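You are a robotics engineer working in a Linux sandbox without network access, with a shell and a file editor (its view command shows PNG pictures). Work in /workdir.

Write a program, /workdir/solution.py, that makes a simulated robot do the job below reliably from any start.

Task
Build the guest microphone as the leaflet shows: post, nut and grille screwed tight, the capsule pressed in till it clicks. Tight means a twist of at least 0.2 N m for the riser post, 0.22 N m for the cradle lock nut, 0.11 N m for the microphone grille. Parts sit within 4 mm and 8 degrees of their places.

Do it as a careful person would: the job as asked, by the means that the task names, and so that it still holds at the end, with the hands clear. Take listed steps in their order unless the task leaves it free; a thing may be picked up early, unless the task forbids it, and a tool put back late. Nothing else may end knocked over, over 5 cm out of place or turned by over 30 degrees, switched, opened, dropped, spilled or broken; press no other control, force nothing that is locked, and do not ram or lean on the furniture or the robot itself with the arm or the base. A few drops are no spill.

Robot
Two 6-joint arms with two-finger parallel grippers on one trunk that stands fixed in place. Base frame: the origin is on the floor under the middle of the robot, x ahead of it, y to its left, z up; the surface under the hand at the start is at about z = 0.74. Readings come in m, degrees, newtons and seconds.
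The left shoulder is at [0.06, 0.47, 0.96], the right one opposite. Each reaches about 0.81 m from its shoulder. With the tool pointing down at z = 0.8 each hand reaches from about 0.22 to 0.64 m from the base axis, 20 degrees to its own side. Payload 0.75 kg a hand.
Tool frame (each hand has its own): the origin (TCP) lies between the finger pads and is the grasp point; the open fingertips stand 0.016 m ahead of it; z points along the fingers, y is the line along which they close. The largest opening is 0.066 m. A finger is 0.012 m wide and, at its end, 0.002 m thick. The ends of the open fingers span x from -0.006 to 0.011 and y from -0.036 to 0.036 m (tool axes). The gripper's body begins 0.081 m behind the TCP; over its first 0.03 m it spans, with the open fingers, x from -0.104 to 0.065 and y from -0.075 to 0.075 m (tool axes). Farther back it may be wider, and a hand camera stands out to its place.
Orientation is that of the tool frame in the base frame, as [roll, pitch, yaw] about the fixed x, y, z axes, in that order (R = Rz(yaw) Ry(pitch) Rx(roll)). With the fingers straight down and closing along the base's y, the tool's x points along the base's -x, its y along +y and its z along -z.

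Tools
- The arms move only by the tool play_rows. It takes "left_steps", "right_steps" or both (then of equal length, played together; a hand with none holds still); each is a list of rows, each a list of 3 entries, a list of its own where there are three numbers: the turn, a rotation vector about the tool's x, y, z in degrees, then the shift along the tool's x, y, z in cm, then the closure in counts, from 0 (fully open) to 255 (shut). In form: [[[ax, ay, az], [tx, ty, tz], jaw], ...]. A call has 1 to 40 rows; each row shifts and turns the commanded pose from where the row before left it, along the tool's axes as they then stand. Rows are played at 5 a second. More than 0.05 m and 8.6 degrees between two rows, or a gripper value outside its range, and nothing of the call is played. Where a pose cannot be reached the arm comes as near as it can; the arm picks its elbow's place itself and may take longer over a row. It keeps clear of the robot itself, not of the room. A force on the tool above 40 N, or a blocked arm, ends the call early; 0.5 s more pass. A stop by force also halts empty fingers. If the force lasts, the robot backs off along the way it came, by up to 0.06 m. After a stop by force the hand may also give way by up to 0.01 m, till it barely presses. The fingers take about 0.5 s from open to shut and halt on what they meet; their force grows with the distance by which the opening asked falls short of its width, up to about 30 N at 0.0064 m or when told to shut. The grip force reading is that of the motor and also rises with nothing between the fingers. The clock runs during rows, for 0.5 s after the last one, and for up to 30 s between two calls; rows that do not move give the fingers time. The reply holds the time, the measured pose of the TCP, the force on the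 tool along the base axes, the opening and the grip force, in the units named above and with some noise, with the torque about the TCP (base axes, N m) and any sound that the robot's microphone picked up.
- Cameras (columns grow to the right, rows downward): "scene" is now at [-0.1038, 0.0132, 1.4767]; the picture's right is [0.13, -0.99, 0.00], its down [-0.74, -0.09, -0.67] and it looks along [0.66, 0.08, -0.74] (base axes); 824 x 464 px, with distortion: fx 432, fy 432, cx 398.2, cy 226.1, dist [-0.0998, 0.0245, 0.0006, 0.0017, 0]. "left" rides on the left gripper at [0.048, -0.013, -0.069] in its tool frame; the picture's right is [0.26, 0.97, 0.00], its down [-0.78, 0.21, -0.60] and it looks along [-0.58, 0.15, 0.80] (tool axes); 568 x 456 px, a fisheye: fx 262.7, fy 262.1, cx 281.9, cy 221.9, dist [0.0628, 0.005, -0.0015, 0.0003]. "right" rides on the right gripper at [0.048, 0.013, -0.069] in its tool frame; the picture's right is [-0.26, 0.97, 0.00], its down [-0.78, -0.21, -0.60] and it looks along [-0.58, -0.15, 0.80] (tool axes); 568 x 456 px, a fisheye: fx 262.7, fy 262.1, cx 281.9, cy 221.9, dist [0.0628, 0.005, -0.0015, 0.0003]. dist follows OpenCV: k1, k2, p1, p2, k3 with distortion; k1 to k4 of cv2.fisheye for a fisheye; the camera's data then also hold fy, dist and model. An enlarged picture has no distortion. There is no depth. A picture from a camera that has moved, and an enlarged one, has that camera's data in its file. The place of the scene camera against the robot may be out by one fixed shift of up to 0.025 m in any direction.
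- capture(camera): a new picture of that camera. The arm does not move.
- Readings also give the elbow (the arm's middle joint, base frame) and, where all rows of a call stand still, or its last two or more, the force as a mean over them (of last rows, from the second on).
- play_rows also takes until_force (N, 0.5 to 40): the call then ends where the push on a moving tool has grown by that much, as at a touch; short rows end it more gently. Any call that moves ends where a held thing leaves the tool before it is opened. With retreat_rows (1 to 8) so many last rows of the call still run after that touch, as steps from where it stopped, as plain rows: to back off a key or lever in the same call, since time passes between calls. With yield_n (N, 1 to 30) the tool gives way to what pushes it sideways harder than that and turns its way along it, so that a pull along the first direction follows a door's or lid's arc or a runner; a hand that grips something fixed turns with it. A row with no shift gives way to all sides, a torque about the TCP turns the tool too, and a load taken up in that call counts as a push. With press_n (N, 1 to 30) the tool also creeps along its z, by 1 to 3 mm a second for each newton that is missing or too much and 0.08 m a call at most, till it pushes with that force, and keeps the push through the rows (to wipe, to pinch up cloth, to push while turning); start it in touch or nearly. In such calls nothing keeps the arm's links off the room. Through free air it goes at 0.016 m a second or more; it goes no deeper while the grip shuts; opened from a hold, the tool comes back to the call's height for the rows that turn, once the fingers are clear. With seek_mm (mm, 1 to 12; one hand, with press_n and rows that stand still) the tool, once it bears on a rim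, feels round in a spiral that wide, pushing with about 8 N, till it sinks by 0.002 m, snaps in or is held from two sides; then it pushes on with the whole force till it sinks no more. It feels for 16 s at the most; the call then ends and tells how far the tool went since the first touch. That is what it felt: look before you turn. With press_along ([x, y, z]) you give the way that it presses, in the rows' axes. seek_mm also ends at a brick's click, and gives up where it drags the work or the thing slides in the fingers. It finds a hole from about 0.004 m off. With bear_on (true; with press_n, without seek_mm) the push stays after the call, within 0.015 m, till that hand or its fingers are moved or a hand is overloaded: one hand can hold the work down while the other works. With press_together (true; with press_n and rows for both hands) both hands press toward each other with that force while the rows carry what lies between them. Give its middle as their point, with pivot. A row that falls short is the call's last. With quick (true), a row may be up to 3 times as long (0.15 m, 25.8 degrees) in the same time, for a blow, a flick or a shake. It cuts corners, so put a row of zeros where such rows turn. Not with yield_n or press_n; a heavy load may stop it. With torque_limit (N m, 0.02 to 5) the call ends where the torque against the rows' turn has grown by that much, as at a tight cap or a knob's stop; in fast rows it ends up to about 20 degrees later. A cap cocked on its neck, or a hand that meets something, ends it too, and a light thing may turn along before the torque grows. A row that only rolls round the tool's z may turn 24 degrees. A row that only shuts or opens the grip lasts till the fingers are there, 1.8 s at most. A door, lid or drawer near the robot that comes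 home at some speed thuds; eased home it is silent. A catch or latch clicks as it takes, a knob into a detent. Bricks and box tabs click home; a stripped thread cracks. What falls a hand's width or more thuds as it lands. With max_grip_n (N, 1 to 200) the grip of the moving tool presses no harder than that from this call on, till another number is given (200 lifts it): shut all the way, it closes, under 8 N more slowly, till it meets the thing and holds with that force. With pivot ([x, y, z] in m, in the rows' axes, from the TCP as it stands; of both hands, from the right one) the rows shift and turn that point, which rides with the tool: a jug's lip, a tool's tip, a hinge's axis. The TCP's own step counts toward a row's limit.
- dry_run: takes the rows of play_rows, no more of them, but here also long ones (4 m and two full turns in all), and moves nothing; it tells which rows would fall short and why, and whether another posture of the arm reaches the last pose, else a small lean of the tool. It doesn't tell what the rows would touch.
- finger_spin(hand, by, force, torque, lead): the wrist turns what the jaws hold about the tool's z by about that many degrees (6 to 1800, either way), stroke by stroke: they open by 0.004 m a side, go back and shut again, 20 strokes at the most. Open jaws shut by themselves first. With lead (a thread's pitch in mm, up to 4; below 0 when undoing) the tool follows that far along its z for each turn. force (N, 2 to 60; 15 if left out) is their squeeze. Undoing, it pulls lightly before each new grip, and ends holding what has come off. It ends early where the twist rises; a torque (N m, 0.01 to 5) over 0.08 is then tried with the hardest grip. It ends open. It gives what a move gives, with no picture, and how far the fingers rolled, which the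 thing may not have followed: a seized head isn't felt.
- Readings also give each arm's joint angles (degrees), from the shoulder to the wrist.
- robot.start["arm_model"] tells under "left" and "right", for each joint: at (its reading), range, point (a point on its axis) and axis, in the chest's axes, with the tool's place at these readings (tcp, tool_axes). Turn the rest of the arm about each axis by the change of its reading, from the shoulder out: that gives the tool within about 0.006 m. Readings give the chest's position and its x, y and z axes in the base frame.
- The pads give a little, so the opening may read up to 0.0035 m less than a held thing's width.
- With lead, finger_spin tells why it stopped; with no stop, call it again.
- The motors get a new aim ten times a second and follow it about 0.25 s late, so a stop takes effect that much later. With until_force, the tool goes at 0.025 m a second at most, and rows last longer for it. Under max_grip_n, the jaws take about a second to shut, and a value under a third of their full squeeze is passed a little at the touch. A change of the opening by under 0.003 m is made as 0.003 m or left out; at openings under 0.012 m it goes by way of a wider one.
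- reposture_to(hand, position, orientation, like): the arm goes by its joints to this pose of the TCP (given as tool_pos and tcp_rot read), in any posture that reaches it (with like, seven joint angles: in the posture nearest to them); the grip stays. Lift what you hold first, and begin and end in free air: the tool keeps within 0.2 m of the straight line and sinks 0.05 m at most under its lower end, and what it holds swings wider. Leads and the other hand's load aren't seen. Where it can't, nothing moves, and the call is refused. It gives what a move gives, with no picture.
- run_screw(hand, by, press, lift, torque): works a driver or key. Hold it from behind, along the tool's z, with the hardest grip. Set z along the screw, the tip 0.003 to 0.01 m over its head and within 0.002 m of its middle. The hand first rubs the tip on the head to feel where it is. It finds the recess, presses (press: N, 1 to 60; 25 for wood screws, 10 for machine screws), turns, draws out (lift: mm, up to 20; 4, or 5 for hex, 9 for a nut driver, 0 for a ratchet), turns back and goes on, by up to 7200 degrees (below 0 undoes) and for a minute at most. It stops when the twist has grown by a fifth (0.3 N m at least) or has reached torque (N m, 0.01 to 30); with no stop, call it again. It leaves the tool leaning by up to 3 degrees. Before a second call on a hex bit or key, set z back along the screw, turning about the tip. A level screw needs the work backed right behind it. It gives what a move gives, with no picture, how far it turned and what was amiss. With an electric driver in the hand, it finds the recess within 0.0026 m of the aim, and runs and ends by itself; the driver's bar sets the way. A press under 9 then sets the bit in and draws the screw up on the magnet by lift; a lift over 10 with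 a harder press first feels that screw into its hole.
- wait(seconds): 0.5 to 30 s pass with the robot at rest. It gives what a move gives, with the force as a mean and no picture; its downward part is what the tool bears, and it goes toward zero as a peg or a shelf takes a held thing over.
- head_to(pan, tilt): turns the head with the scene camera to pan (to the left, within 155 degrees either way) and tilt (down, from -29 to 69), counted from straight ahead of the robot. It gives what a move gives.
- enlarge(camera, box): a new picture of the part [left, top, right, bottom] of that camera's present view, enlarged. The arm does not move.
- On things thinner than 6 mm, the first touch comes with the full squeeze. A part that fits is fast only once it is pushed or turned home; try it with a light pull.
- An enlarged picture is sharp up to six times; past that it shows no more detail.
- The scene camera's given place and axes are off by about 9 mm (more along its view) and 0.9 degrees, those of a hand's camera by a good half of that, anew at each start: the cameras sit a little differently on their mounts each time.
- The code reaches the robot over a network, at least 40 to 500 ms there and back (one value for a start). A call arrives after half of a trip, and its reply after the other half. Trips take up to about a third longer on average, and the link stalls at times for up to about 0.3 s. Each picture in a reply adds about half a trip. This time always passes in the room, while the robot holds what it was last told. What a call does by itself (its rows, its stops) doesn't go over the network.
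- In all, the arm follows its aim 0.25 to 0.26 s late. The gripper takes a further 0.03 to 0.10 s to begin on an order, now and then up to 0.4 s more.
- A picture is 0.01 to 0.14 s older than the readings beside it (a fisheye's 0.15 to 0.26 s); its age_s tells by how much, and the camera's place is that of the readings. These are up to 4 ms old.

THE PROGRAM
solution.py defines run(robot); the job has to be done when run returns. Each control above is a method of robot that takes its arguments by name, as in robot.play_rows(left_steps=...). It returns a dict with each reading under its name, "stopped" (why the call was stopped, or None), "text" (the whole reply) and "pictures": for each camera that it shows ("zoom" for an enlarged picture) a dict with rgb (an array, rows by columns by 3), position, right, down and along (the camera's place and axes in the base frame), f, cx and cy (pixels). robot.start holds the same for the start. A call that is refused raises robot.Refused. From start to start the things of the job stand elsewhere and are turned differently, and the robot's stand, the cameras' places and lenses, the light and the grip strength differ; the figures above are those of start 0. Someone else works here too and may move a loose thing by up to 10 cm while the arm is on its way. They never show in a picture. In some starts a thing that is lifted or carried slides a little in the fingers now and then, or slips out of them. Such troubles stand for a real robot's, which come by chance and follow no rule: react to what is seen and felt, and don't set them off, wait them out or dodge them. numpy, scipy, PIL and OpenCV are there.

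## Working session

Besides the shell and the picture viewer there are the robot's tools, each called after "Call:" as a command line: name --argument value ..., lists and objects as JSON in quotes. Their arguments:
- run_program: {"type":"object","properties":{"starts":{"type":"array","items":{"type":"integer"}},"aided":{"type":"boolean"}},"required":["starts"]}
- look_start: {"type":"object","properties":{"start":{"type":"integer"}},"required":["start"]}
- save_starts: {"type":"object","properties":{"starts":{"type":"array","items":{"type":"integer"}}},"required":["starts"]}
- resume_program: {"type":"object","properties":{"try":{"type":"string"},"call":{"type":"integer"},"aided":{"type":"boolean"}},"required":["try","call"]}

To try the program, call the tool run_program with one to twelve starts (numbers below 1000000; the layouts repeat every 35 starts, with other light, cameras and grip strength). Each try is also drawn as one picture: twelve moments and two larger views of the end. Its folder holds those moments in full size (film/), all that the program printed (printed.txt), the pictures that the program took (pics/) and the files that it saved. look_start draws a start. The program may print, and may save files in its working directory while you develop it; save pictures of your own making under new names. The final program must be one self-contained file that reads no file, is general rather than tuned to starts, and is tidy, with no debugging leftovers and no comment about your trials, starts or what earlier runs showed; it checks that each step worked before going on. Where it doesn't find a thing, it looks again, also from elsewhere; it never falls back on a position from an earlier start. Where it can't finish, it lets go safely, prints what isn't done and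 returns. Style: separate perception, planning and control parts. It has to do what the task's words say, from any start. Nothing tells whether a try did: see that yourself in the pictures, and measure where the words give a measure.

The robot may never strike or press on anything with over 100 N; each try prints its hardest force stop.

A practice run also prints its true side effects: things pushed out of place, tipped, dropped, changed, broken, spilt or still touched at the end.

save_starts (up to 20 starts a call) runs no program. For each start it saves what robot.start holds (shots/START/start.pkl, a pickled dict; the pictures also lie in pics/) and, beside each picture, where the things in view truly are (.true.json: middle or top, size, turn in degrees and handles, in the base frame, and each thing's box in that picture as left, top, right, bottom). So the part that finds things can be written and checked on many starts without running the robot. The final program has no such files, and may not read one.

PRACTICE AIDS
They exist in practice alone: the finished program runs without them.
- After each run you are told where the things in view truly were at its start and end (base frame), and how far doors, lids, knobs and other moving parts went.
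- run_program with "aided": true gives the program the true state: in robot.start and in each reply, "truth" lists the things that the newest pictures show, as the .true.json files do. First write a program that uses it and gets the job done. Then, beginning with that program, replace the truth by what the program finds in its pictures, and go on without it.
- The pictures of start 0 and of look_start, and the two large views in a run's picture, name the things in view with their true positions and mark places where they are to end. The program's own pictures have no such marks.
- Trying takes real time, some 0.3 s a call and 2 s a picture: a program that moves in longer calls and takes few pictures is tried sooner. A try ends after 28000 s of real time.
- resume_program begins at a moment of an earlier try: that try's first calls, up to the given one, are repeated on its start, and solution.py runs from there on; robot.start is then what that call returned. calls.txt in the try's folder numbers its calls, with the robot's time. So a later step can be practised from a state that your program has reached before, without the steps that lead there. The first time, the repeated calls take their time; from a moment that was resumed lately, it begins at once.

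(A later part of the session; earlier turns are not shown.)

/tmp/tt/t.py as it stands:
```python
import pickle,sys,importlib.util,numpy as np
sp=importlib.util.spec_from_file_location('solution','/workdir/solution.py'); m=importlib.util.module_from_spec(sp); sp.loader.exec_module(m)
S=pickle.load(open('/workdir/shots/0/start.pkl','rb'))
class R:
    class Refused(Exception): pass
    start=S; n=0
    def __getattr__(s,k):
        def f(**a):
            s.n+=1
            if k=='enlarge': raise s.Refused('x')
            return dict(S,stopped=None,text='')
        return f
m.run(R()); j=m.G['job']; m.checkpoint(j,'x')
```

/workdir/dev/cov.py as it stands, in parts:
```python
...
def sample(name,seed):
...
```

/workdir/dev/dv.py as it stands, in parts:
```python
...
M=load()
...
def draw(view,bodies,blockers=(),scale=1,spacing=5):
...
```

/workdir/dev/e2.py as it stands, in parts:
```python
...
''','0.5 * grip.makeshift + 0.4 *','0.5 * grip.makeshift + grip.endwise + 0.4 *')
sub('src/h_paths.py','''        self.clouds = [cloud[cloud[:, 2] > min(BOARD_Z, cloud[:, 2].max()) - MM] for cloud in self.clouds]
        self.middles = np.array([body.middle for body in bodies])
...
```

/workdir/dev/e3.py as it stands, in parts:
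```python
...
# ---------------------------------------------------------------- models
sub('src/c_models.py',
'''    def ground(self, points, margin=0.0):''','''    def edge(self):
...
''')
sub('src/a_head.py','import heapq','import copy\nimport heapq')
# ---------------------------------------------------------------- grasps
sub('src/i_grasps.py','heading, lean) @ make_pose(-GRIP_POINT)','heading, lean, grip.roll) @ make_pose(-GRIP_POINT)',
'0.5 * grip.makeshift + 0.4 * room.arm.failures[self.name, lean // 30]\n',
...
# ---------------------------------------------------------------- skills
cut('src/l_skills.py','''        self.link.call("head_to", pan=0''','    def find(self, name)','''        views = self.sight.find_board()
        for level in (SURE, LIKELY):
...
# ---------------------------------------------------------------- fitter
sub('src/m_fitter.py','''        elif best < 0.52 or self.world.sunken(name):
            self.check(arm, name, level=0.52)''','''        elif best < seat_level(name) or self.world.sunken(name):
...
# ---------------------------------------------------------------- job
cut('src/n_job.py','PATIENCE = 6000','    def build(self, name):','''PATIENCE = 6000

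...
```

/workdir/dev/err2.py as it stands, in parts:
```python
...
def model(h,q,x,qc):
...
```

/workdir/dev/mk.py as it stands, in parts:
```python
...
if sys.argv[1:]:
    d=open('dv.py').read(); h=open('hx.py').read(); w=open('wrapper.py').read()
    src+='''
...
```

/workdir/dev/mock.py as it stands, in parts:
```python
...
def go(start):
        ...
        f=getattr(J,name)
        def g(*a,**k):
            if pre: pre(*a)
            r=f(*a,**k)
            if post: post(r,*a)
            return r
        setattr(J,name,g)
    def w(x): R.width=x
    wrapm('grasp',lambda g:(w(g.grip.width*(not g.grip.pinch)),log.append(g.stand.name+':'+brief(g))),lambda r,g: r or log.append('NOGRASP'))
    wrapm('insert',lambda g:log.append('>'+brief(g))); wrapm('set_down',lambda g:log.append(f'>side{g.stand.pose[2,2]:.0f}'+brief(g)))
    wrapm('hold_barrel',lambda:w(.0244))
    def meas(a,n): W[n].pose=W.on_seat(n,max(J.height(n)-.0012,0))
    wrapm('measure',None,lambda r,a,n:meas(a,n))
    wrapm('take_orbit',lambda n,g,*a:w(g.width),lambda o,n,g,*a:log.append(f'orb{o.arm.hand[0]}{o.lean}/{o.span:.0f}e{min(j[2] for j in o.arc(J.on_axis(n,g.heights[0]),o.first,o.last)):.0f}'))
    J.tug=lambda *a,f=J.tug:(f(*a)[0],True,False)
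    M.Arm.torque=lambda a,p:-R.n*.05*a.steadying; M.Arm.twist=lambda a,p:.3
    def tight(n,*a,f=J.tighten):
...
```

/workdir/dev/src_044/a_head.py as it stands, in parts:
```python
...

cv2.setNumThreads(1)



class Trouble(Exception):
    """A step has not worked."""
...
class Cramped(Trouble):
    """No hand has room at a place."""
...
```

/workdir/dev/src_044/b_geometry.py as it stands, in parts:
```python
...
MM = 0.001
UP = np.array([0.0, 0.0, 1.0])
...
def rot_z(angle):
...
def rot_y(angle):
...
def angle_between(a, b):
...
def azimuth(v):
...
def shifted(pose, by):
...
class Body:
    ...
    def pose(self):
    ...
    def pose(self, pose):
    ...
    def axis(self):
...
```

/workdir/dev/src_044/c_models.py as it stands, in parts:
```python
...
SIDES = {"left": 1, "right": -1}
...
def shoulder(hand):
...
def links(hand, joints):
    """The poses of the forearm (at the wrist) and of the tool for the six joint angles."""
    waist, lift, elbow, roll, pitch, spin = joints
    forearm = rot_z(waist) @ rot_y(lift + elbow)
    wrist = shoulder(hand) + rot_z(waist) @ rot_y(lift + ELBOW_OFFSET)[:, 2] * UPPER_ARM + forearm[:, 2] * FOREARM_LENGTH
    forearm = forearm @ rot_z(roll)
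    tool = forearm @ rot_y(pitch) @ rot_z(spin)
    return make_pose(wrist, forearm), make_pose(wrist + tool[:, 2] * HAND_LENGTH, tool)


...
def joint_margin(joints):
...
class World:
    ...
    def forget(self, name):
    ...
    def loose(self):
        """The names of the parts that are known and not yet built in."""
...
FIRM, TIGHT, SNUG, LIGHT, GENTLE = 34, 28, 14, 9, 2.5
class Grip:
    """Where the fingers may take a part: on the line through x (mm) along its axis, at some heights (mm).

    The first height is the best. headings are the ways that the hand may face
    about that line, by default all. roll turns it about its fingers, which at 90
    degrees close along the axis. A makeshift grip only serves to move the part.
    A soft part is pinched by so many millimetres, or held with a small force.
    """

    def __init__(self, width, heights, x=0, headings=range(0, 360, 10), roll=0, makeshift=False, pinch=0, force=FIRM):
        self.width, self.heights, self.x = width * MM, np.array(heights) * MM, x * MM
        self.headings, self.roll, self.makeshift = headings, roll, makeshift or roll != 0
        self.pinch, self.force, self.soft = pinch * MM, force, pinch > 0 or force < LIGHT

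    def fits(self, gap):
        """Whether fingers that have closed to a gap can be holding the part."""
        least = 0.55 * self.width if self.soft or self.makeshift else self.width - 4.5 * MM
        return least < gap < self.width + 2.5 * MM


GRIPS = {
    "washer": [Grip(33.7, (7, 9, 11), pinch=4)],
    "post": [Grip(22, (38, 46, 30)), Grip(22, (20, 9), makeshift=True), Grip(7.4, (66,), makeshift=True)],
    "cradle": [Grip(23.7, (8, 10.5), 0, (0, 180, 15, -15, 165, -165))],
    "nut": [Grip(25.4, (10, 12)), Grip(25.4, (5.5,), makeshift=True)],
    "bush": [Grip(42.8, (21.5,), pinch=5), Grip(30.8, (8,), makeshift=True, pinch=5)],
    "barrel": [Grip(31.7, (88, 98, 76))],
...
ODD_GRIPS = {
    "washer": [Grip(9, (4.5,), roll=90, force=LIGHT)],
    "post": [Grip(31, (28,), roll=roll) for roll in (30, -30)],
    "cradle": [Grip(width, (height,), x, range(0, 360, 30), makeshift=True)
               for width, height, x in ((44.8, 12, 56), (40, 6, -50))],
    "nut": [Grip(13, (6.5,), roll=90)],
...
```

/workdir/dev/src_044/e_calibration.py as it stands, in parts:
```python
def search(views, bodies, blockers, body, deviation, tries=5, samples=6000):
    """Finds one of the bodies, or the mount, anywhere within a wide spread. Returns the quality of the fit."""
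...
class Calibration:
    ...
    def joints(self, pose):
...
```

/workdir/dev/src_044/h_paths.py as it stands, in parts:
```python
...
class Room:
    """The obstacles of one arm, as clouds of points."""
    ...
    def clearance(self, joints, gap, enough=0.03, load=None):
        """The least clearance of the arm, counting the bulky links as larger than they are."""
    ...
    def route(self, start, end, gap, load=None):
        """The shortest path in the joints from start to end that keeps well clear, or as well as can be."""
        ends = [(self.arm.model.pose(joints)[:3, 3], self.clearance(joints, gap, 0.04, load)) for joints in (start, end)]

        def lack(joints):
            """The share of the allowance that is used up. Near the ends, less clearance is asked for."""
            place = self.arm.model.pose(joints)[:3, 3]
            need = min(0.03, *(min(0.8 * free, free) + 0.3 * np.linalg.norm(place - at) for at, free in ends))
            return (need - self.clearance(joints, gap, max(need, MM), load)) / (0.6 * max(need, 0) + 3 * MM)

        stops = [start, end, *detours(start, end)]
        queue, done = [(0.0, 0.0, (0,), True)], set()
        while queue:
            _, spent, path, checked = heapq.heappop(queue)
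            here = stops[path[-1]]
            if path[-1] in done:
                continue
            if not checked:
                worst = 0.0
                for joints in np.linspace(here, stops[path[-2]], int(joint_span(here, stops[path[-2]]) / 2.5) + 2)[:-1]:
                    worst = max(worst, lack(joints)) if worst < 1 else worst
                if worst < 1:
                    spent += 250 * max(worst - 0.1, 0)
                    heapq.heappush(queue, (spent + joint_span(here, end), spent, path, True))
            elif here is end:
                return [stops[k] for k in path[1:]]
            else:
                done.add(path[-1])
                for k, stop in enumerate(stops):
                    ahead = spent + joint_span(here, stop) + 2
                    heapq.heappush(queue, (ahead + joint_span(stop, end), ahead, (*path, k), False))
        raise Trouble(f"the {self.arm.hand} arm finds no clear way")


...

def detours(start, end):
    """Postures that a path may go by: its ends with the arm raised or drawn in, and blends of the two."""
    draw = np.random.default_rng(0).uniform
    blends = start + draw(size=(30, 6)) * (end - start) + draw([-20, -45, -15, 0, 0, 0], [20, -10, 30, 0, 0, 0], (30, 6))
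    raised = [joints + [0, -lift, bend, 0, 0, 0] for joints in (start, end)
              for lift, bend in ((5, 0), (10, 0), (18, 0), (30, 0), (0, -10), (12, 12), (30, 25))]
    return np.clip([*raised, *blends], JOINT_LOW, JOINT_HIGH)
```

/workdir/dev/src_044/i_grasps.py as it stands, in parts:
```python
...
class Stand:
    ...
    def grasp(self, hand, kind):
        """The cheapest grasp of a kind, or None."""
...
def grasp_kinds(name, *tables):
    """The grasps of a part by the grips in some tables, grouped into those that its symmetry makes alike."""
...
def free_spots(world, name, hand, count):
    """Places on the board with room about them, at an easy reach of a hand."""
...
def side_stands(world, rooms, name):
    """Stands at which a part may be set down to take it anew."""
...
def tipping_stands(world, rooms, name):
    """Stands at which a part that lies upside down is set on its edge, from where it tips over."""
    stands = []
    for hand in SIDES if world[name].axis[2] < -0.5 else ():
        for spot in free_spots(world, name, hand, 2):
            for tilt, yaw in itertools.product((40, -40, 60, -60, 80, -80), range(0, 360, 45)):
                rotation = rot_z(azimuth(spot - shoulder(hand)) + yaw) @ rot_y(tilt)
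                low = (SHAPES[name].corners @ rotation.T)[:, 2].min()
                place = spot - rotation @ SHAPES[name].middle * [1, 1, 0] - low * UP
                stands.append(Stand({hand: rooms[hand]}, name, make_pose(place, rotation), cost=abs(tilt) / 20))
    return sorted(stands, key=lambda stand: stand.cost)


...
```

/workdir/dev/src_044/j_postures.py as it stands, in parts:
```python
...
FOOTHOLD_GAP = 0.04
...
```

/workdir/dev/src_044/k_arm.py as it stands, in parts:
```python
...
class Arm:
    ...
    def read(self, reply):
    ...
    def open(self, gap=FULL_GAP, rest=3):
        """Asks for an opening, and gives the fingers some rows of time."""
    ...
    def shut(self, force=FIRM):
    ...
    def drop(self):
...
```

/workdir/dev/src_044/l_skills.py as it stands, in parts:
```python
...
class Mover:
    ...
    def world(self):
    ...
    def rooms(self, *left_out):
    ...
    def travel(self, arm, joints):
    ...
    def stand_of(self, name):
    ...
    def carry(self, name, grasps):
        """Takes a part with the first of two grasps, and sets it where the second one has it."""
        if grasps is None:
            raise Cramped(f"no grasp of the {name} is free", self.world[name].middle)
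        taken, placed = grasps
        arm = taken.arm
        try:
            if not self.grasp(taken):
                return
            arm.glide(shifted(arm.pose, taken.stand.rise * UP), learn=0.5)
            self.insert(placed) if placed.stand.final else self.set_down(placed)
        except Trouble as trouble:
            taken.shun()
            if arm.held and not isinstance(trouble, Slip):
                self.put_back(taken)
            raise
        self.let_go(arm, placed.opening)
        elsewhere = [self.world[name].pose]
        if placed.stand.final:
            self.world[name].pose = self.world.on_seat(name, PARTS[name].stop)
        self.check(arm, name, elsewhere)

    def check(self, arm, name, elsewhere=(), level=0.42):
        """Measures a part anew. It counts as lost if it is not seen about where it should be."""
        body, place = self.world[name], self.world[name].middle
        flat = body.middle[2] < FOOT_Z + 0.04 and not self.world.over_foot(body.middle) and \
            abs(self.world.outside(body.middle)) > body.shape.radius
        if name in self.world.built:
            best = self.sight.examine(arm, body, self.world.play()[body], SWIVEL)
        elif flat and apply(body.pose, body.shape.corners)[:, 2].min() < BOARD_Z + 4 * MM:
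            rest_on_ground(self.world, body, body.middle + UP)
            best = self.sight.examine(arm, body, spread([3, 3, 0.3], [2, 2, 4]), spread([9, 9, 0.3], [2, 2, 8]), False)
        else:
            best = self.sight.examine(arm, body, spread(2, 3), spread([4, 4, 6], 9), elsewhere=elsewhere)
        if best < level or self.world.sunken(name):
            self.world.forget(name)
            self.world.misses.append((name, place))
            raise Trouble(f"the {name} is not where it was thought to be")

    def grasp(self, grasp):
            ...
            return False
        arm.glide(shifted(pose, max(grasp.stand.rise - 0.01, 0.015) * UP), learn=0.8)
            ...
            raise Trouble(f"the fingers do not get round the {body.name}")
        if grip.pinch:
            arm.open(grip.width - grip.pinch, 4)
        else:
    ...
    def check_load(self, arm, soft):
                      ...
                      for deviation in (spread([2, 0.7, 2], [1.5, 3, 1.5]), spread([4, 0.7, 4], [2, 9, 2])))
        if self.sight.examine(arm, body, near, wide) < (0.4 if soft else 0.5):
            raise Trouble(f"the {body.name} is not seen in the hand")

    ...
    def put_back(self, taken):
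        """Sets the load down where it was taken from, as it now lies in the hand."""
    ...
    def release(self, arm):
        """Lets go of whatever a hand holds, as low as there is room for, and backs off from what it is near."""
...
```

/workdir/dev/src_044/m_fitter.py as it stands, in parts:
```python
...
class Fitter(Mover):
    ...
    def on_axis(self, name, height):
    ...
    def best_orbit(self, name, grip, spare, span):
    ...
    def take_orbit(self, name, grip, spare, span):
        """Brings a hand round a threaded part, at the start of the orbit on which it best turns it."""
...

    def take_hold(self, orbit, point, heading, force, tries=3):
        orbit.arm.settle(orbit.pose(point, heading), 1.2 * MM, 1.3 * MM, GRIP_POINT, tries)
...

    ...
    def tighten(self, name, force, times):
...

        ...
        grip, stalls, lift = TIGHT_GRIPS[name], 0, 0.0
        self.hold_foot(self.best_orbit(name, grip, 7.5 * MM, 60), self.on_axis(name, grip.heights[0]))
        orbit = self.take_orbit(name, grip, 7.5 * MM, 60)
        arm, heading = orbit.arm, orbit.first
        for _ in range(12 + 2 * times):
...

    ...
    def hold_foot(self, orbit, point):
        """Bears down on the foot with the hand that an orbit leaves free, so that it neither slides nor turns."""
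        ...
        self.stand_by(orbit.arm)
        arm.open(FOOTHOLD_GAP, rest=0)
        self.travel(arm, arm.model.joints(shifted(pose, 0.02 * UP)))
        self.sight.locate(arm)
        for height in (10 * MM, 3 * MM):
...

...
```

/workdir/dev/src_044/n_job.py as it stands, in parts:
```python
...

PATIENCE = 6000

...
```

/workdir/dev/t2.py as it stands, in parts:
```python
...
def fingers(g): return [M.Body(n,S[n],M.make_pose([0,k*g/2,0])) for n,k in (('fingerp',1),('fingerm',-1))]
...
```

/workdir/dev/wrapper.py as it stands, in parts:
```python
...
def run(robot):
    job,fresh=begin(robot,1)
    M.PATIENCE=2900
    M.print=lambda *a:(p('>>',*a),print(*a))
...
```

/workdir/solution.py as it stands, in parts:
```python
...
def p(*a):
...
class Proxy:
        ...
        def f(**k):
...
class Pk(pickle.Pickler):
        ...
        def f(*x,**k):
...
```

View /workdir/dev/v/a.png

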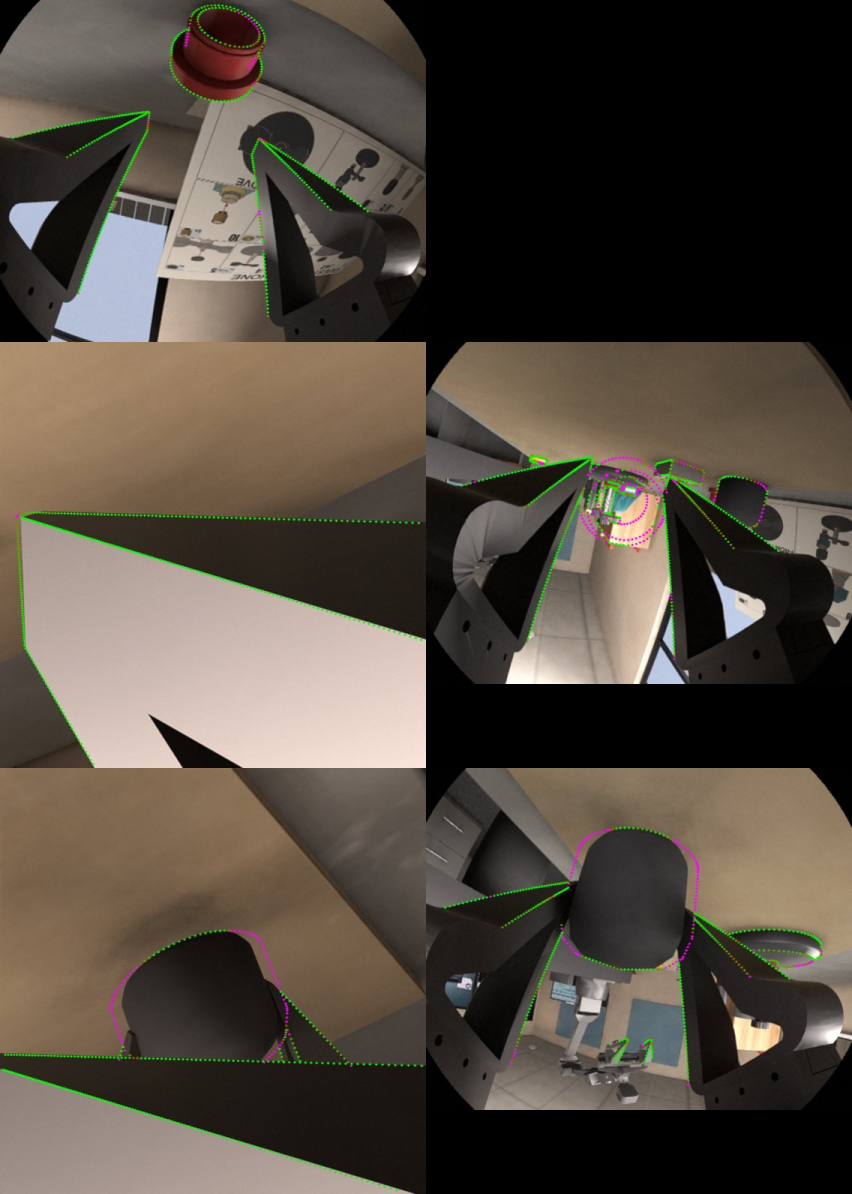

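```bash
cd /workdir; for s in 0 3 4 7 10 11 13 15 16 17 18 44; do echo "=$s $(grep -h 'hold_foot\|^ *tug\|^ *swivel cr\|^ *loosen\|\*\* \(post\|nut\|grille\)\|examine.* cradle.*misfit' runs/044_start$s/dbg.txt | python3 -c "
import sys,re
o=[];last=''
for l in sys.stdin:
    w=l.split()
    if w[0]=='hold_foot': o.append('H'+('' if w[1]=='True' else 'NO')); last=''
    elif w[0]=='tug':
        m=re.search(r'p(-?\d+)(?: c(-?\d+))?',l[l.rindex(' f'):]); c=m.group(2); k=f'c{c}' if c and -130<int(c)<-50 and 'P' in o else ''
        o.append(('F' if ' F ' in l else 'C' if 'C ' in l else '.')+(k if k!=last else '')); last=k
    elif w[0]=='swivel': o.append('SW')
    elif w[0]=='loosen': o.append('LOOSE')
    elif w[0]=='examine' and 'P' in o: o.append('('+re.search(r'yaw (\S+)',l).group(1)+'|'+w[-1 if not w[-1].startswith('cpu') else -2]+')')
    elif w[0]=='**': o.append(w[1][0].upper())
print(' '.join(o).replace('F F','FF').replace('F F','FF'))")"; done
cd dev; export OPENBLAS_NUM_THREADS=1; cat > c3.py <<'E'
from cov import *
J,k=sample('bush',4); W=J.world; name='bush'; start=J.stand_of(name); kinds=grasp_kinds(name,GRIPS,ODD_GRIPS)
print([(h[0],round(k[0].width*1e3),k[2]) for h in SIDES for k in kinds if start.grasp(h,k)])
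st=side_stands(W,J.rooms(name),name)
print(sorted({(h[0],round(k[0].width*1e3),k[2]) for s in st if s.pose[2,2]<.9 for h in s.rooms for k in kinds if abs(k[2])>95 and s.grasp(h,k)}))
E
python c3.py
```

```text
=0 H . FFFF P (-90|y0.4) (-90|y-0.2) SW H Cc-90 C C Cc-91 FFc-92 (-92|y-1.7) N G H Fc-93 F
=3 H . F C F . . . . . . FFF P (-95|y-5.4) (-90|y-0.7) SW H Cc-90 C C C C Cc-91 .c-92 . Fc-93 F (-93|y-2.9) N G H .c-94
=4 H C . C FFFF P (-84|y6.3) (-90|y0.2) SW H Cc-90 C Cc-89 C C Cc-91 FFc-92 (-92|y-1.5) N G H Fc-91 Fc-92
=7 H F C C . . . FF . FF P (-90|y-0.4) (-95|y-5.3) SW (-95|y-4.8) (-86|y3.8) (-86|y3.9) (-87|y2.9) (-87|y2.9) (-88|y1.9) SW H Cc-88 C C C C Cc-89 FFc-90 (-90|y0.5) N
=10 H . FFFF P (-96|y-6.4) (-90|y-0.2) SW (-92|y-1.1) (-88|y2.3) H Cc-87 C C Cc-86 C Cc-97 Fc-100 Fc-102 (-103|y-12.2) (-103|y-12.6) LOOSE SW (-102|y-11.8) (-89|y1.1) H Cc-89 C Fc-91 Fc-92 (-93|y-2.9) N
=11 H C F C FFF . F P (-85|y5.1) (-90|y0.1) SW H Cc-90 C C C Fc-91 Fc-92 (-92|y-2.2) N G H Fc-90 Fc-91
=13 H C FFFF P (-97|y-7.2) (-90|y-0.3) SW (-95|y-4.6) (-86|y3.6) (-86|y3.6) (-89|y0.4) H Cc-89 C C C C Cc-98 Fc-102 Fc-104 (-104|y-14.4) (-104|y-14.4) LOOSE SW (-104|y-14.6) (-88|y2.5) H Cc-89 C Fc-91 Fc-93 (-93|y-2.5) N
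=15 H . C FFF . F P (-96|y-6.2) (-90|y-0.2) SW H Cc-90 C . . C Cc-91 FF (-91|y-0.9) N
=16 H C C FFFF P (-90|y0.3) (-90|y-0.2) SW H Cc-91 C C C Cc-90 Cc-102 Fc-103 Fc-104 (-104|y-14.2) (-104|y-14.1) LOOSE SW (-105|y-14.7) (-87|y2.9) H Cc-87 Cc-88 Fc-89 Fc-91 (-91|y-1.1) N
=17 H . C FFFF P (-90|y-0.1) (-95|y-5.1) SW (-97|y-7.3) (-89|y1.1) H .c-89 C C C C C C Cc-102 Fc-103 Fc-104 (-104|y-14.0) (-104|y-14.1) LOOSE SW (-104|y-14.5) (-86|y4.2) (-86|y3.9) (-88|y1.6) H Cc-88 C Fc-89 Fc-90 (-91|y-0.9) N
=18 H FFFF P (-90|y-0.0) (-90|y-0.0) SW H Cc-89 C C Cc-90 Fc-98 Fc-99 (-99|y-8.9) (-99|y-8.9) LOOSE SW (-98|y-8.1) (-87|y2.7) H Cc-87 C Cc-91 Fc-92 Fc-93 (-93|y-3.1) N
=44 H F C FFFF P (-91|y-0.6) (-95|y-5.3) SW (-95|y-5.1) (-90|y0.5) H Cc-90 Cc-88 C Cc-89 FFc-90 (-90|y-0.0) N
[('l', 31, 160)]
[('l', 31, -120), ('l', 31, -115), ('l', 31, -110), ('l', 31, -105), ('l', 31, -100), ('l', 31, 100), ('l', 31, 105), ('l', 31, 110), ('l', 31, 115), ('l', 31, 120), ('l', 31, 125), ('l', 31, 130), ('l', 43, -125), ('l', 43, -120), ('l', 43, -115), ('l', 43, -110), ('l', 43, -105), ('l', 43, -100), ('l', 43, 100), ('l', 43, 105), ('l', 43, 110), ('l', 43, 115), ('l', 43, 120), ('l', 43, 125), ('l', 43, 130), ('r', 31, -120), ('r', 31, -115), ('r', 31, -110), ('r', 31, -105), ('r', 31, -100), ('r', 31, 100), ('r', 31, 105), ('r', 31, 110), ('r', 31, 115), ('r', 31, 120), ('r', 31, 125), ('r', 31, 130), ('r', 43, -125), ('r', 43, -120), ('r', 43, -115), ('r', 43, -110), ('r', 43, -105), ('r', 43, -100), ('r', 43, 100), ('r', 43, 105), ('r', 43, 110), ('r', 43, 115), ('r', 43, 120), ('r', 43, 125), ('r', 43, 130), ('r', 43, 135)]
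```

```bash
cd /workdir/dev; export OPENBLAS_NUM_THREADS=1; cat ed.py | head -20; cat > e4.py <<'E'
def sub(f,a,b):
    s=open('src/'+f).read(); assert s.count(a)==1,(f,a,s.count(a)); open('src/'+f,'w').write(s.replace(a,b))
sub('a_head.py',"cv2.setNumThreads(1)\n\n\n\n","cv2.setNumThreads(1)\n\n\n")
sub('c_models.py','''    "washer": [Grip(33.7, (7, 9, 11), pinch=4)],''','''    "washer": [Grip(33.7, (7, 9, 11), pinch=4, force=LIGHT)],''')
sub('c_models.py','''    "bush": [Grip(42.8, (21.5,), pinch=5), Grip(30.8, (8,), makeshift=True, pinch=5)],''',
'''    "bush": [Grip(42.8, (21.5,), pinch=5, force=GENTLE), Grip(30.8, (8, 4.5), makeshift=True, force=GENTLE)],''')
sub('c_models.py','''    A soft part is pinched by so many millimetres, or held with a small force.
''','''    A soft part is held with a small force or, if it stands upright, only pinched
    by so many millimetres.
''')
sub('c_models.py','''    "cradle": [Grip(width, (height,), x, range(0, 360, 30), makeshift=True)
               for width, height, x in ((44.8, 12, 56), (40, 6, -50))],''',
'''    "cradle": [*(Grip(width, (height,), x, range(0, 360, 30), makeshift=True)
                 for width, height, x in ((44.8, 12, 56), (40, 6, -50))), Grip(8.9, (4.5,), -50, range(0, 360, 20), 90)],''')
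sub('i_grasps.py','''    """Stands at which a part that lies upside down is set on its edge, from where it tips over."""
    stands = []
    for hand in SIDES if world[name].axis[2] < -0.5 else ():
        for spot in free_spots(world, name, hand, 2):
            for tilt, yaw in itertools.product((40, -40, 60, -60, 80, -80), range(0, 360, 45)):''',
'''    """Stands at which a part that lies upside down or on its side is set on an edge, from where it tips over."""
    stands, now = [], angle_between(world[name].axis, UP)
    tilts = [side * tilt for tilt in (40, 55, 70, 85, 100) for side in (1, -1) if tilt < now - 15]
    for hand in SIDES:
        for spot in free_spots(world, name, hand, 2):
            for tilt, yaw in itertools.product(tilts, range(0, 360, 45)):''')
sub('i_grasps.py','''                rotation = rot_z(azimuth(spot - shoulder(hand)) + yaw) @ rot_y(tilt)
''','''                rotation = rot_z(azimuth(spot - shoulder(hand)) + yaw) @ rot_y(tilt) @ rot_z(90 * (name == "cradle"))
''')
sub('l_skills.py','''        if grip.pinch:
''','''        if grip.pinch and body.axis[2] > 0.9:
''')
sub('l_skills.py','''            if arm.held and not isinstance(trouble, Slip):
                self.put_back(taken)
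''','''            if arm.held and not isinstance(trouble, Slip) and self.still_holds(arm, taken.grip):
                self.put_back(taken)
''')
sub('l_skills.py','''    def check(self, arm, name, elsewhere''','''    def still_holds(self, arm, grip):
        """Feels whether the load is still between the fingers, and forgets it if it is not."""
        arm.shut(grip.force)
        if arm.gap < 0.4 * grip.width:
            self.world.forget(arm.drop().name)
        return arm.held is not None

    def check(self, arm, name, elsewhere''')
sub('l_skills.py','''< (0.4 if soft else 0.5):''','''< (0.22 if soft else 0.5):''')
sub('n_job.py','PATIENCE = 6000','PATIENCE = 4800')
E
python e4.py; (timeout 550 python cov.py 24 bush > c1.txt 2>&1 &); timeout 550 python cov.py 24 cradle nut > c2.txt 2>&1; sleep 20; cut -c1-90 c1.txt c2.txt
```

```text
def sub(f,*pairs):
    f='/workdir/dev/'+f; s=open(f).read()
    for a,b in zip(pairs[::2],pairs[1::2]):
        assert s.count(a)==1,(f,a,s.count(a)); s=s.replace(a,b)
    open(f,'w').write(s)
def cut(f,a,b,new):
    """replace from a up to (not including) b"""
    f='/workdir/dev/'+f; s=open(f).read(); assert s.count(a)==1,(f,a,s.count(a)); i=s.index(a); j=s.index(b,i+1) if b else len(s)
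    open(f,'w').write(s[:i]+new+s[j:])
bush
22/24 endwise 0 89s
  s8 nograsp tilt0 [ 0.7  -0.12] d0.72 out20 barrel socket 64
  s18 nograsp tilt69 [0.67 0.04] d0.75 out48 foot 82
cradle
12/24 endwise 7 61s
  s0 nograsp tilt90 [0.66 0.26] d0.64 out33 bush 35
  s1 nograsp tilt90 [ 0.62 -0.32] d0.58 out42 grille 59
  s4 noplan tilt180 [0.47 0.29] d0.44 out-111 post socket 57
  s5 noplan tilt180 [0.34 0.46] d0.28 out29 bush 186
  s9 noplan tilt180 [ 0.61 -0.42] d0.55 out30 grille 40
  s10 noplan tilt180 [0.36 0.27] d0.36 out-55 nut 49
  s13 noplan tilt180 [ 0.38 -0.38] d0.33 out-36 capsule socket 5
  s14 noplan tilt180 [0.42 0.26] d0.42 out-118 windscreen 23
  s15 noplan tilt180 [ 0.61 -0.15] d0.64 out-16 barrel socket 24
  s17 noplan tilt180 [0.39 0.08] d0.50 out-30 flag 11
  s21 noplan tilt180 [ 0.68 -0.26] d0.65 out57 barrel socket 68
  s23 noplan tilt180 [ 0.45 -0.09] d0.54 out-140 capsule 7
nut
23/24 endwise 1 121s
  s8 nograsp tilt0 [ 0.7  -0.12] d0.72 out20 barrel socket 73
```

```bash
cd /workdir/dev; export OPENBLAS_NUM_THREADS=1; python - <<'E'
from ed import sub
sub('src/i_grasps.py','for tilt, yaw in itertools.product(tilts, range(0, 360, 45)):','for tilt, yaw, spin in itertools.product(tilts, range(0, 360, 45), (0, 90) if name == "cradle" else (0,)):',
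'rot_z(90 * (name == "cradle"))','rot_z(spin)')
E
(timeout 300 python mock.py 7 14 > m1.txt 2>&1 &); timeout 400 python cov.py 24 cradle > c2.txt 2>&1; sleep 45; cut -c1-90 c2.txt; cut -c1-100 m1.txt; python - <<'E'
w=open('wrapper.py').read().replace('>5200','>9000').replace('PATIENCE=2900','PATIENCE=3600')
open('wrapper.py','w').write(w)
E
python mk.py log; rm -rf src_045; cp -r src src_045; awk 'length>125{print FILENAME": "FNR}' src/*.py
```

```text
cradle
20/24 endwise 9 63s
  s0 nograsp tilt90 [0.66 0.26] d0.64 out33 bush 35
  s1 nograsp tilt90 [ 0.62 -0.32] d0.58 out42 grille 59
  s21 noplan tilt180 [ 0.68 -0.26] d0.65 out57 barrel socket 68
  s23 noplan tilt180 [ 0.45 -0.09] d0.54 out-140 capsule 7
Trying again: the right arm finds no clear way.
Trying again: the right arm finds no clear way.
Trying again: the right arm finds no clear way.
Trying again: the right arm finds no clear way.
Trying again: the right arm finds no clear way.
Trying again: the right arm finds no clear way.
Trying again: the right arm finds no clear way.
Trying again: the right arm finds no clear way.
Trying again: the right arm finds no clear way.
Trying again: the right arm finds no clear way.
Trying again: the right arm finds no clear way.
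Trying again: the right arm finds no clear way.
Trying again: the right arm finds no clear way.
== 7 sim 941 calls 408 cpu 64
  washer:l-35/35c1.3 >l-35/35c1.4 | post:l-65/25c1.5 >l-65/65c0.6 orbl35/100e57 orbr55/60e58 | cradl
M.Trouble: the right arm finds no clear way
```

```bash
cd /workdir/dev; export OPENBLAS_NUM_THREADS=1; sed 's/^for s in sys.argv.*$//' mock.py > mk0.py; cat > c4.py <<'E'
from mk0 import *
r0=M.Room.route
def route(R,a,b,gap,load=None):
    try: return r0(R,a,b,gap,load)
    except Trouble:
        print([f.name for f in traceback.extract_stack()][-5:],a,b,gap,[R.clearance(j,gap,.04) for j in (a,b)])
        print([round(R.clearance(j,gap,.04)*1e3) for j in np.linspace(a,b,20)]); p=R.arm.model.pose(b); print(p[:3,3]-R.world['foot'].place,p[:3,2])
        print([round(R.clearance(R.arm.model.joints(shifted(p,h*UP)),gap,.04)*1e3) for h in np.arange(0,.1,.01)])
        print([round(R.clearance(R.arm.model.joints(shifted(p,-h*p[:3,2])),gap,.04)*1e3) for h in np.arange(0,.1,.01)])
        print([(n,R.world[n].middle-R.world['foot'].place) for n in R.world.loose() if np.linalg.norm(R.world[n].middle-p[:3,3])<.25]); sys.exit()
M.Room.route=route
go(7)
E
python c4.py; tail -4 m1.txt | cut -c1-150
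```

```text
['tight', 'tighten', 'hold_foot', 'travel', 'route'] [ 41.93  32.95  69.84   8.38  64.1  -32.57] [  27.37   53.27   75.12   70.15   66.03 -121.92] 0.05590588235294118 [0.039999999999999994, np.float64(0.009825647465122158)]
[40, 31, 21, 12, 4, 0, -2, -4, -5, -6, -7, -6, -6, -6, -3, 0, 2, 5, 9, 10]
[ 0.   -0.06  0.05] [-0.28  0.82 -0.5 ]
[10, 7, 6, 6, 5, 5, 5, 6, 12, 20]
[10, 12, 12, 14, 16, 18, 21, 21, 18, 18]
[('nut', array([0.  , 0.  , 0.11])), ('barrel', array([-0.01, -0.28,  0.06])), ('flag', array([-0.05, -0.21,  0.02])), ('ring', array([-0.15,  0.01,  0.01])), ('windscreen', array([0.01, 0.17, 0.03]))]

== 14 sim 1708 calls 789 cpu 55
  washer:l-35/35c1.3 >l-35/35c1.5 | post:l80/14c1.7 >l80/80c0.7 orbl40/90e49 orbl40/60e55 | cradle:l-50/50c1.1 >l-50/50c1.0 | nut:l-35/35c1.2 >l-35/35
 
```

```bash
cd /workdir/dev; export OPENBLAS_NUM_THREADS=1; python - <<'E'
from ed import sub
sub('src/h_paths.py','''        """The shortest path in the joints from start to end that keeps well clear, or as well as can be."""
''','''        """The shortest path in the joints from start to end that keeps well clear, or as well as can be."""
        for berth, count in ((0.03, 30), (0.012, 90)):
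            stops = [*self.retreats(start), *self.retreats(end), *detours(start, end, count)]
            path = self.path_by(start, end, stops, gap, load, berth)
            if path:
                return path
        raise Trouble(f"the {self.arm.hand} arm finds no clear way")

    def retreats(self, joints):
        """The postures in which the hand has backed off along its fingers."""
        pose = self.arm.model.pose(joints)
        stops = [self.arm.model.joints(shifted(pose, rise * UP - back * pose[:3, 2]))
                 for back, rise in ((0.05, 0), (0.1, 0.02), (0.12, 0.08))]
        return [stop for stop in stops if joint_margin(stop) > 0 and abs(stop - joints).max() < 60]

    def path_by(self, start, end, stops, gap, load, berth):
        """The shortest path by way of some postures that gives all things a berth, or None."""
''','need = min(0.03, *(','need = min(berth, *(','stops = [start, end, *detours(start, end)]','stops = [start, end, *stops]',
'''(*path, k), False))
        raise Trouble(f"the {self.arm.hand} arm finds no clear way")
''','''(*path, k), False))
        return None
''','def detours(start, end):','def detours(start, end, count):',
'''    blends = start + draw(size=(30, 6)) * (end - start) + draw([-20, -45, -15, 0, 0, 0], [20, -10, 30, 0, 0, 0], (30, 6))
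''','''    blends = start + draw(size=(count, 6)) * (end - start)
    blends[:, :3] += draw([-20, -45, -15], [20, -10, 30], (count, 3))
''')
sub('src/m_fitter.py','''        arm.open(FOOTHOLD_GAP, rest=0)
        self.travel(arm, arm.model.joints(shifted(pose, 0.02 * UP)))
''','''        arm.open(FOOTHOLD_GAP, rest=2)
        self.travel(arm, arm.model.joints(shifted(pose, 0.02 * UP)))
''')
E
git diff --stat 2>/dev/null; (timeout 500 python mock.py 7 5 6 > m1.txt 2>&1 &); timeout 500 python mock.py 10 16 19 > m2.txt 2>&1; sleep 15; cut -c1-100 m1.txt m2.txt | grep -v washer
```

```text
== 7 sim 1725 calls 802 cpu 86
 
== 5 sim 1694 calls 805 cpu 61
 
Trying again: no hand has room to turn the part.
== 6 sim 1781 calls 833 cpu 83
 
== 10 sim 1749 calls 818 cpu 77
 
Trying again: the fingers have not closed on the bush.
Trying again: the fingers have not closed on the bush.
Trying again: the fingers have not closed on the bush.
Trying again: the fingers have not closed on the bush.
Trying again: the fingers have not closed on the bush.
Trying again: the fingers have not closed on the bush.
Trying again: the fingers have not closed on the bush.
Trying again: the fingers have not closed on the bush.
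Trying again: the fingers have not closed on the bush.
Trying again: the fingers have not closed on the bush.
Trying again: the fingers have not closed on the bush.
Trying again: the fingers have not closed on the bush.
Trying again: the fingers have not closed on the bush.
Trying again: the fingers have not closed on the bush.
== 16 sim 1338 calls 604 cpu 76
M.Trouble: the fingers have not closed on the bush

== 19 sim 1774 calls 836 cpu 77
 
```

```bash
cd /workdir/dev; export OPENBLAS_NUM_THREADS=1; sed -i "s/w(g.grip.width\*(not g.grip.pinch))/w(g.grip.width*(not g.grip.pinch or W[g.stand.name].axis[2]<.9))/" mock.py; grep -A1 "== 6" m1.txt | cut -c1-900
```

```text
== 6 sim 1781 calls 833 cpu 83
  washer:l-35/35c1.3 >l-35/35c1.5 | post:l40/50c1.0 >l40/40c0.5 orbr35/100e52 orbl40/60e62 | cradle:l-30/30c1.1 >l-30/30c1.1 | nut:l-35/35c1.2 >l-35/35c0.9 orbr35/100e50 swr65/65c0.9 orbl35/60e55 swr60/60c0.9 orbl35/60e55 swr20/20c0.9 ring:r-10/10c1.2 >side1r-10/10c1.0 orbl35/60e51 | bush:l55/55c0.9 >l55/55c1.2 | barrel:r-70/70c0.9 >r-70/70c0.4 | flag:r-25/8c1.2 >r-25/25c0.5 | ring:r-20/20c1.1 >r-20/20c1.4 | capsule:r-70/19c0.9 >r-70/70c0.8 | grille:r60/60c1.0 >r60/60c0.5 orbl50/50e49 orbl50/50e49 | orbl35/60e51 swr25/25c1.0 windscreen:l60/60c1.2 >l60/60c0.6 
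```

```bash
cd /workdir/dev; export OPENBLAS_NUM_THREADS=1; python - <<'E'
from ed import sub
sub('src/h_paths.py','''raise Trouble(f"the {self.arm.hand} arm finds no clear way")''','''raise Cramped(f"the {self.arm.hand} arm finds no clear way", self.arm.model.pose(end)[:3, 3])''')
sub('src/m_fitter.py','''        self.hold_foot(self.best_orbit(name, grip, 7.5 * MM, 60), self.on_axis(name, grip.heights[0]))
        orbit = self.take_orbit(name, grip, 7.5 * MM, 60)
        arm, heading''','''        orbit = self.take_steadied_orbit(name, grip, 7.5 * MM, 60)
        arm, heading''','''    def take_hold(self''','''    def take_steadied_orbit(self, name, grip, spare, span):
        """Takes an orbit with the other hand on the foot, if there is room for both."""
        try:
            self.hold_foot(self.best_orbit(name, grip, spare, span), self.on_axis(name, grip.heights[0]))
            return self.take_orbit(name, grip, spare, span)
        except Cramped:
            for arm in self.arms.values():
                self.release(arm)
            return self.take_orbit(name, grip, spare, span)

    def take_hold(self''')
E
(timeout 500 python mock.py 6 > m1.txt 2>&1 &); timeout 500 python mock.py 16 > m2.txt 2>&1; sleep 15; cut -c1-330 m1.txt m2.txt; python mk.py log; rm -rf src_045; cp -r src src_045; cd /tmp/tt && python t.py && cat dbg.txt
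```

```text
== 6 sim 1713 calls 805 cpu 66
  washer:l-35/35c1.3 >l-35/35c1.5 | post:l40/50c1.0 >l40/40c0.5 orbr35/100e52 orbl40/60e62 | cradle:l-30/30c1.1 >l-30/30c1.1 | nut:l-35/35c1.2 >l-35/35c0.9 orbr35/100e50 swr65/65c0.9 orbl35/60e55 swr60/60c0.9 orbl35/60e55 swr20/20c0.9 orbl35/60e55 | bush:l55/55c0.9 >l55/55c1.2 | barrel:r-70/70c0.9 >r-70/70c0.4 | flag:r-25/8c1.2 
 
== 16 sim 1763 calls 822 cpu 70
  washer:l-35/35c1.3 >l-35/35c1.5 | post:l75/15c1.1 >l75/75c0.6 orbr35/100e52 orbl40/60e62 | cradle:l-50/50c1.1 >l-50/50c1.1 | nut:l-35/35c1.2 >l-35/35c0.9 orbr35/100e50 swr20/20c0.9 orbl35/60e55 swr55/55c0.9 orbl35/60e55 swr20/20c0.9 orbl35/60e55 | bush:l-120/48c1.4 >side0l-120/51c0.4 bush:l-60/9c0.9 >l-60/60c1.2 | barrel:r-70/
 
GIVE UP enlarge was refused: x
END t 0.0 cpu 2 wall 1 
== checkpoint x call 7 t 0.0
```

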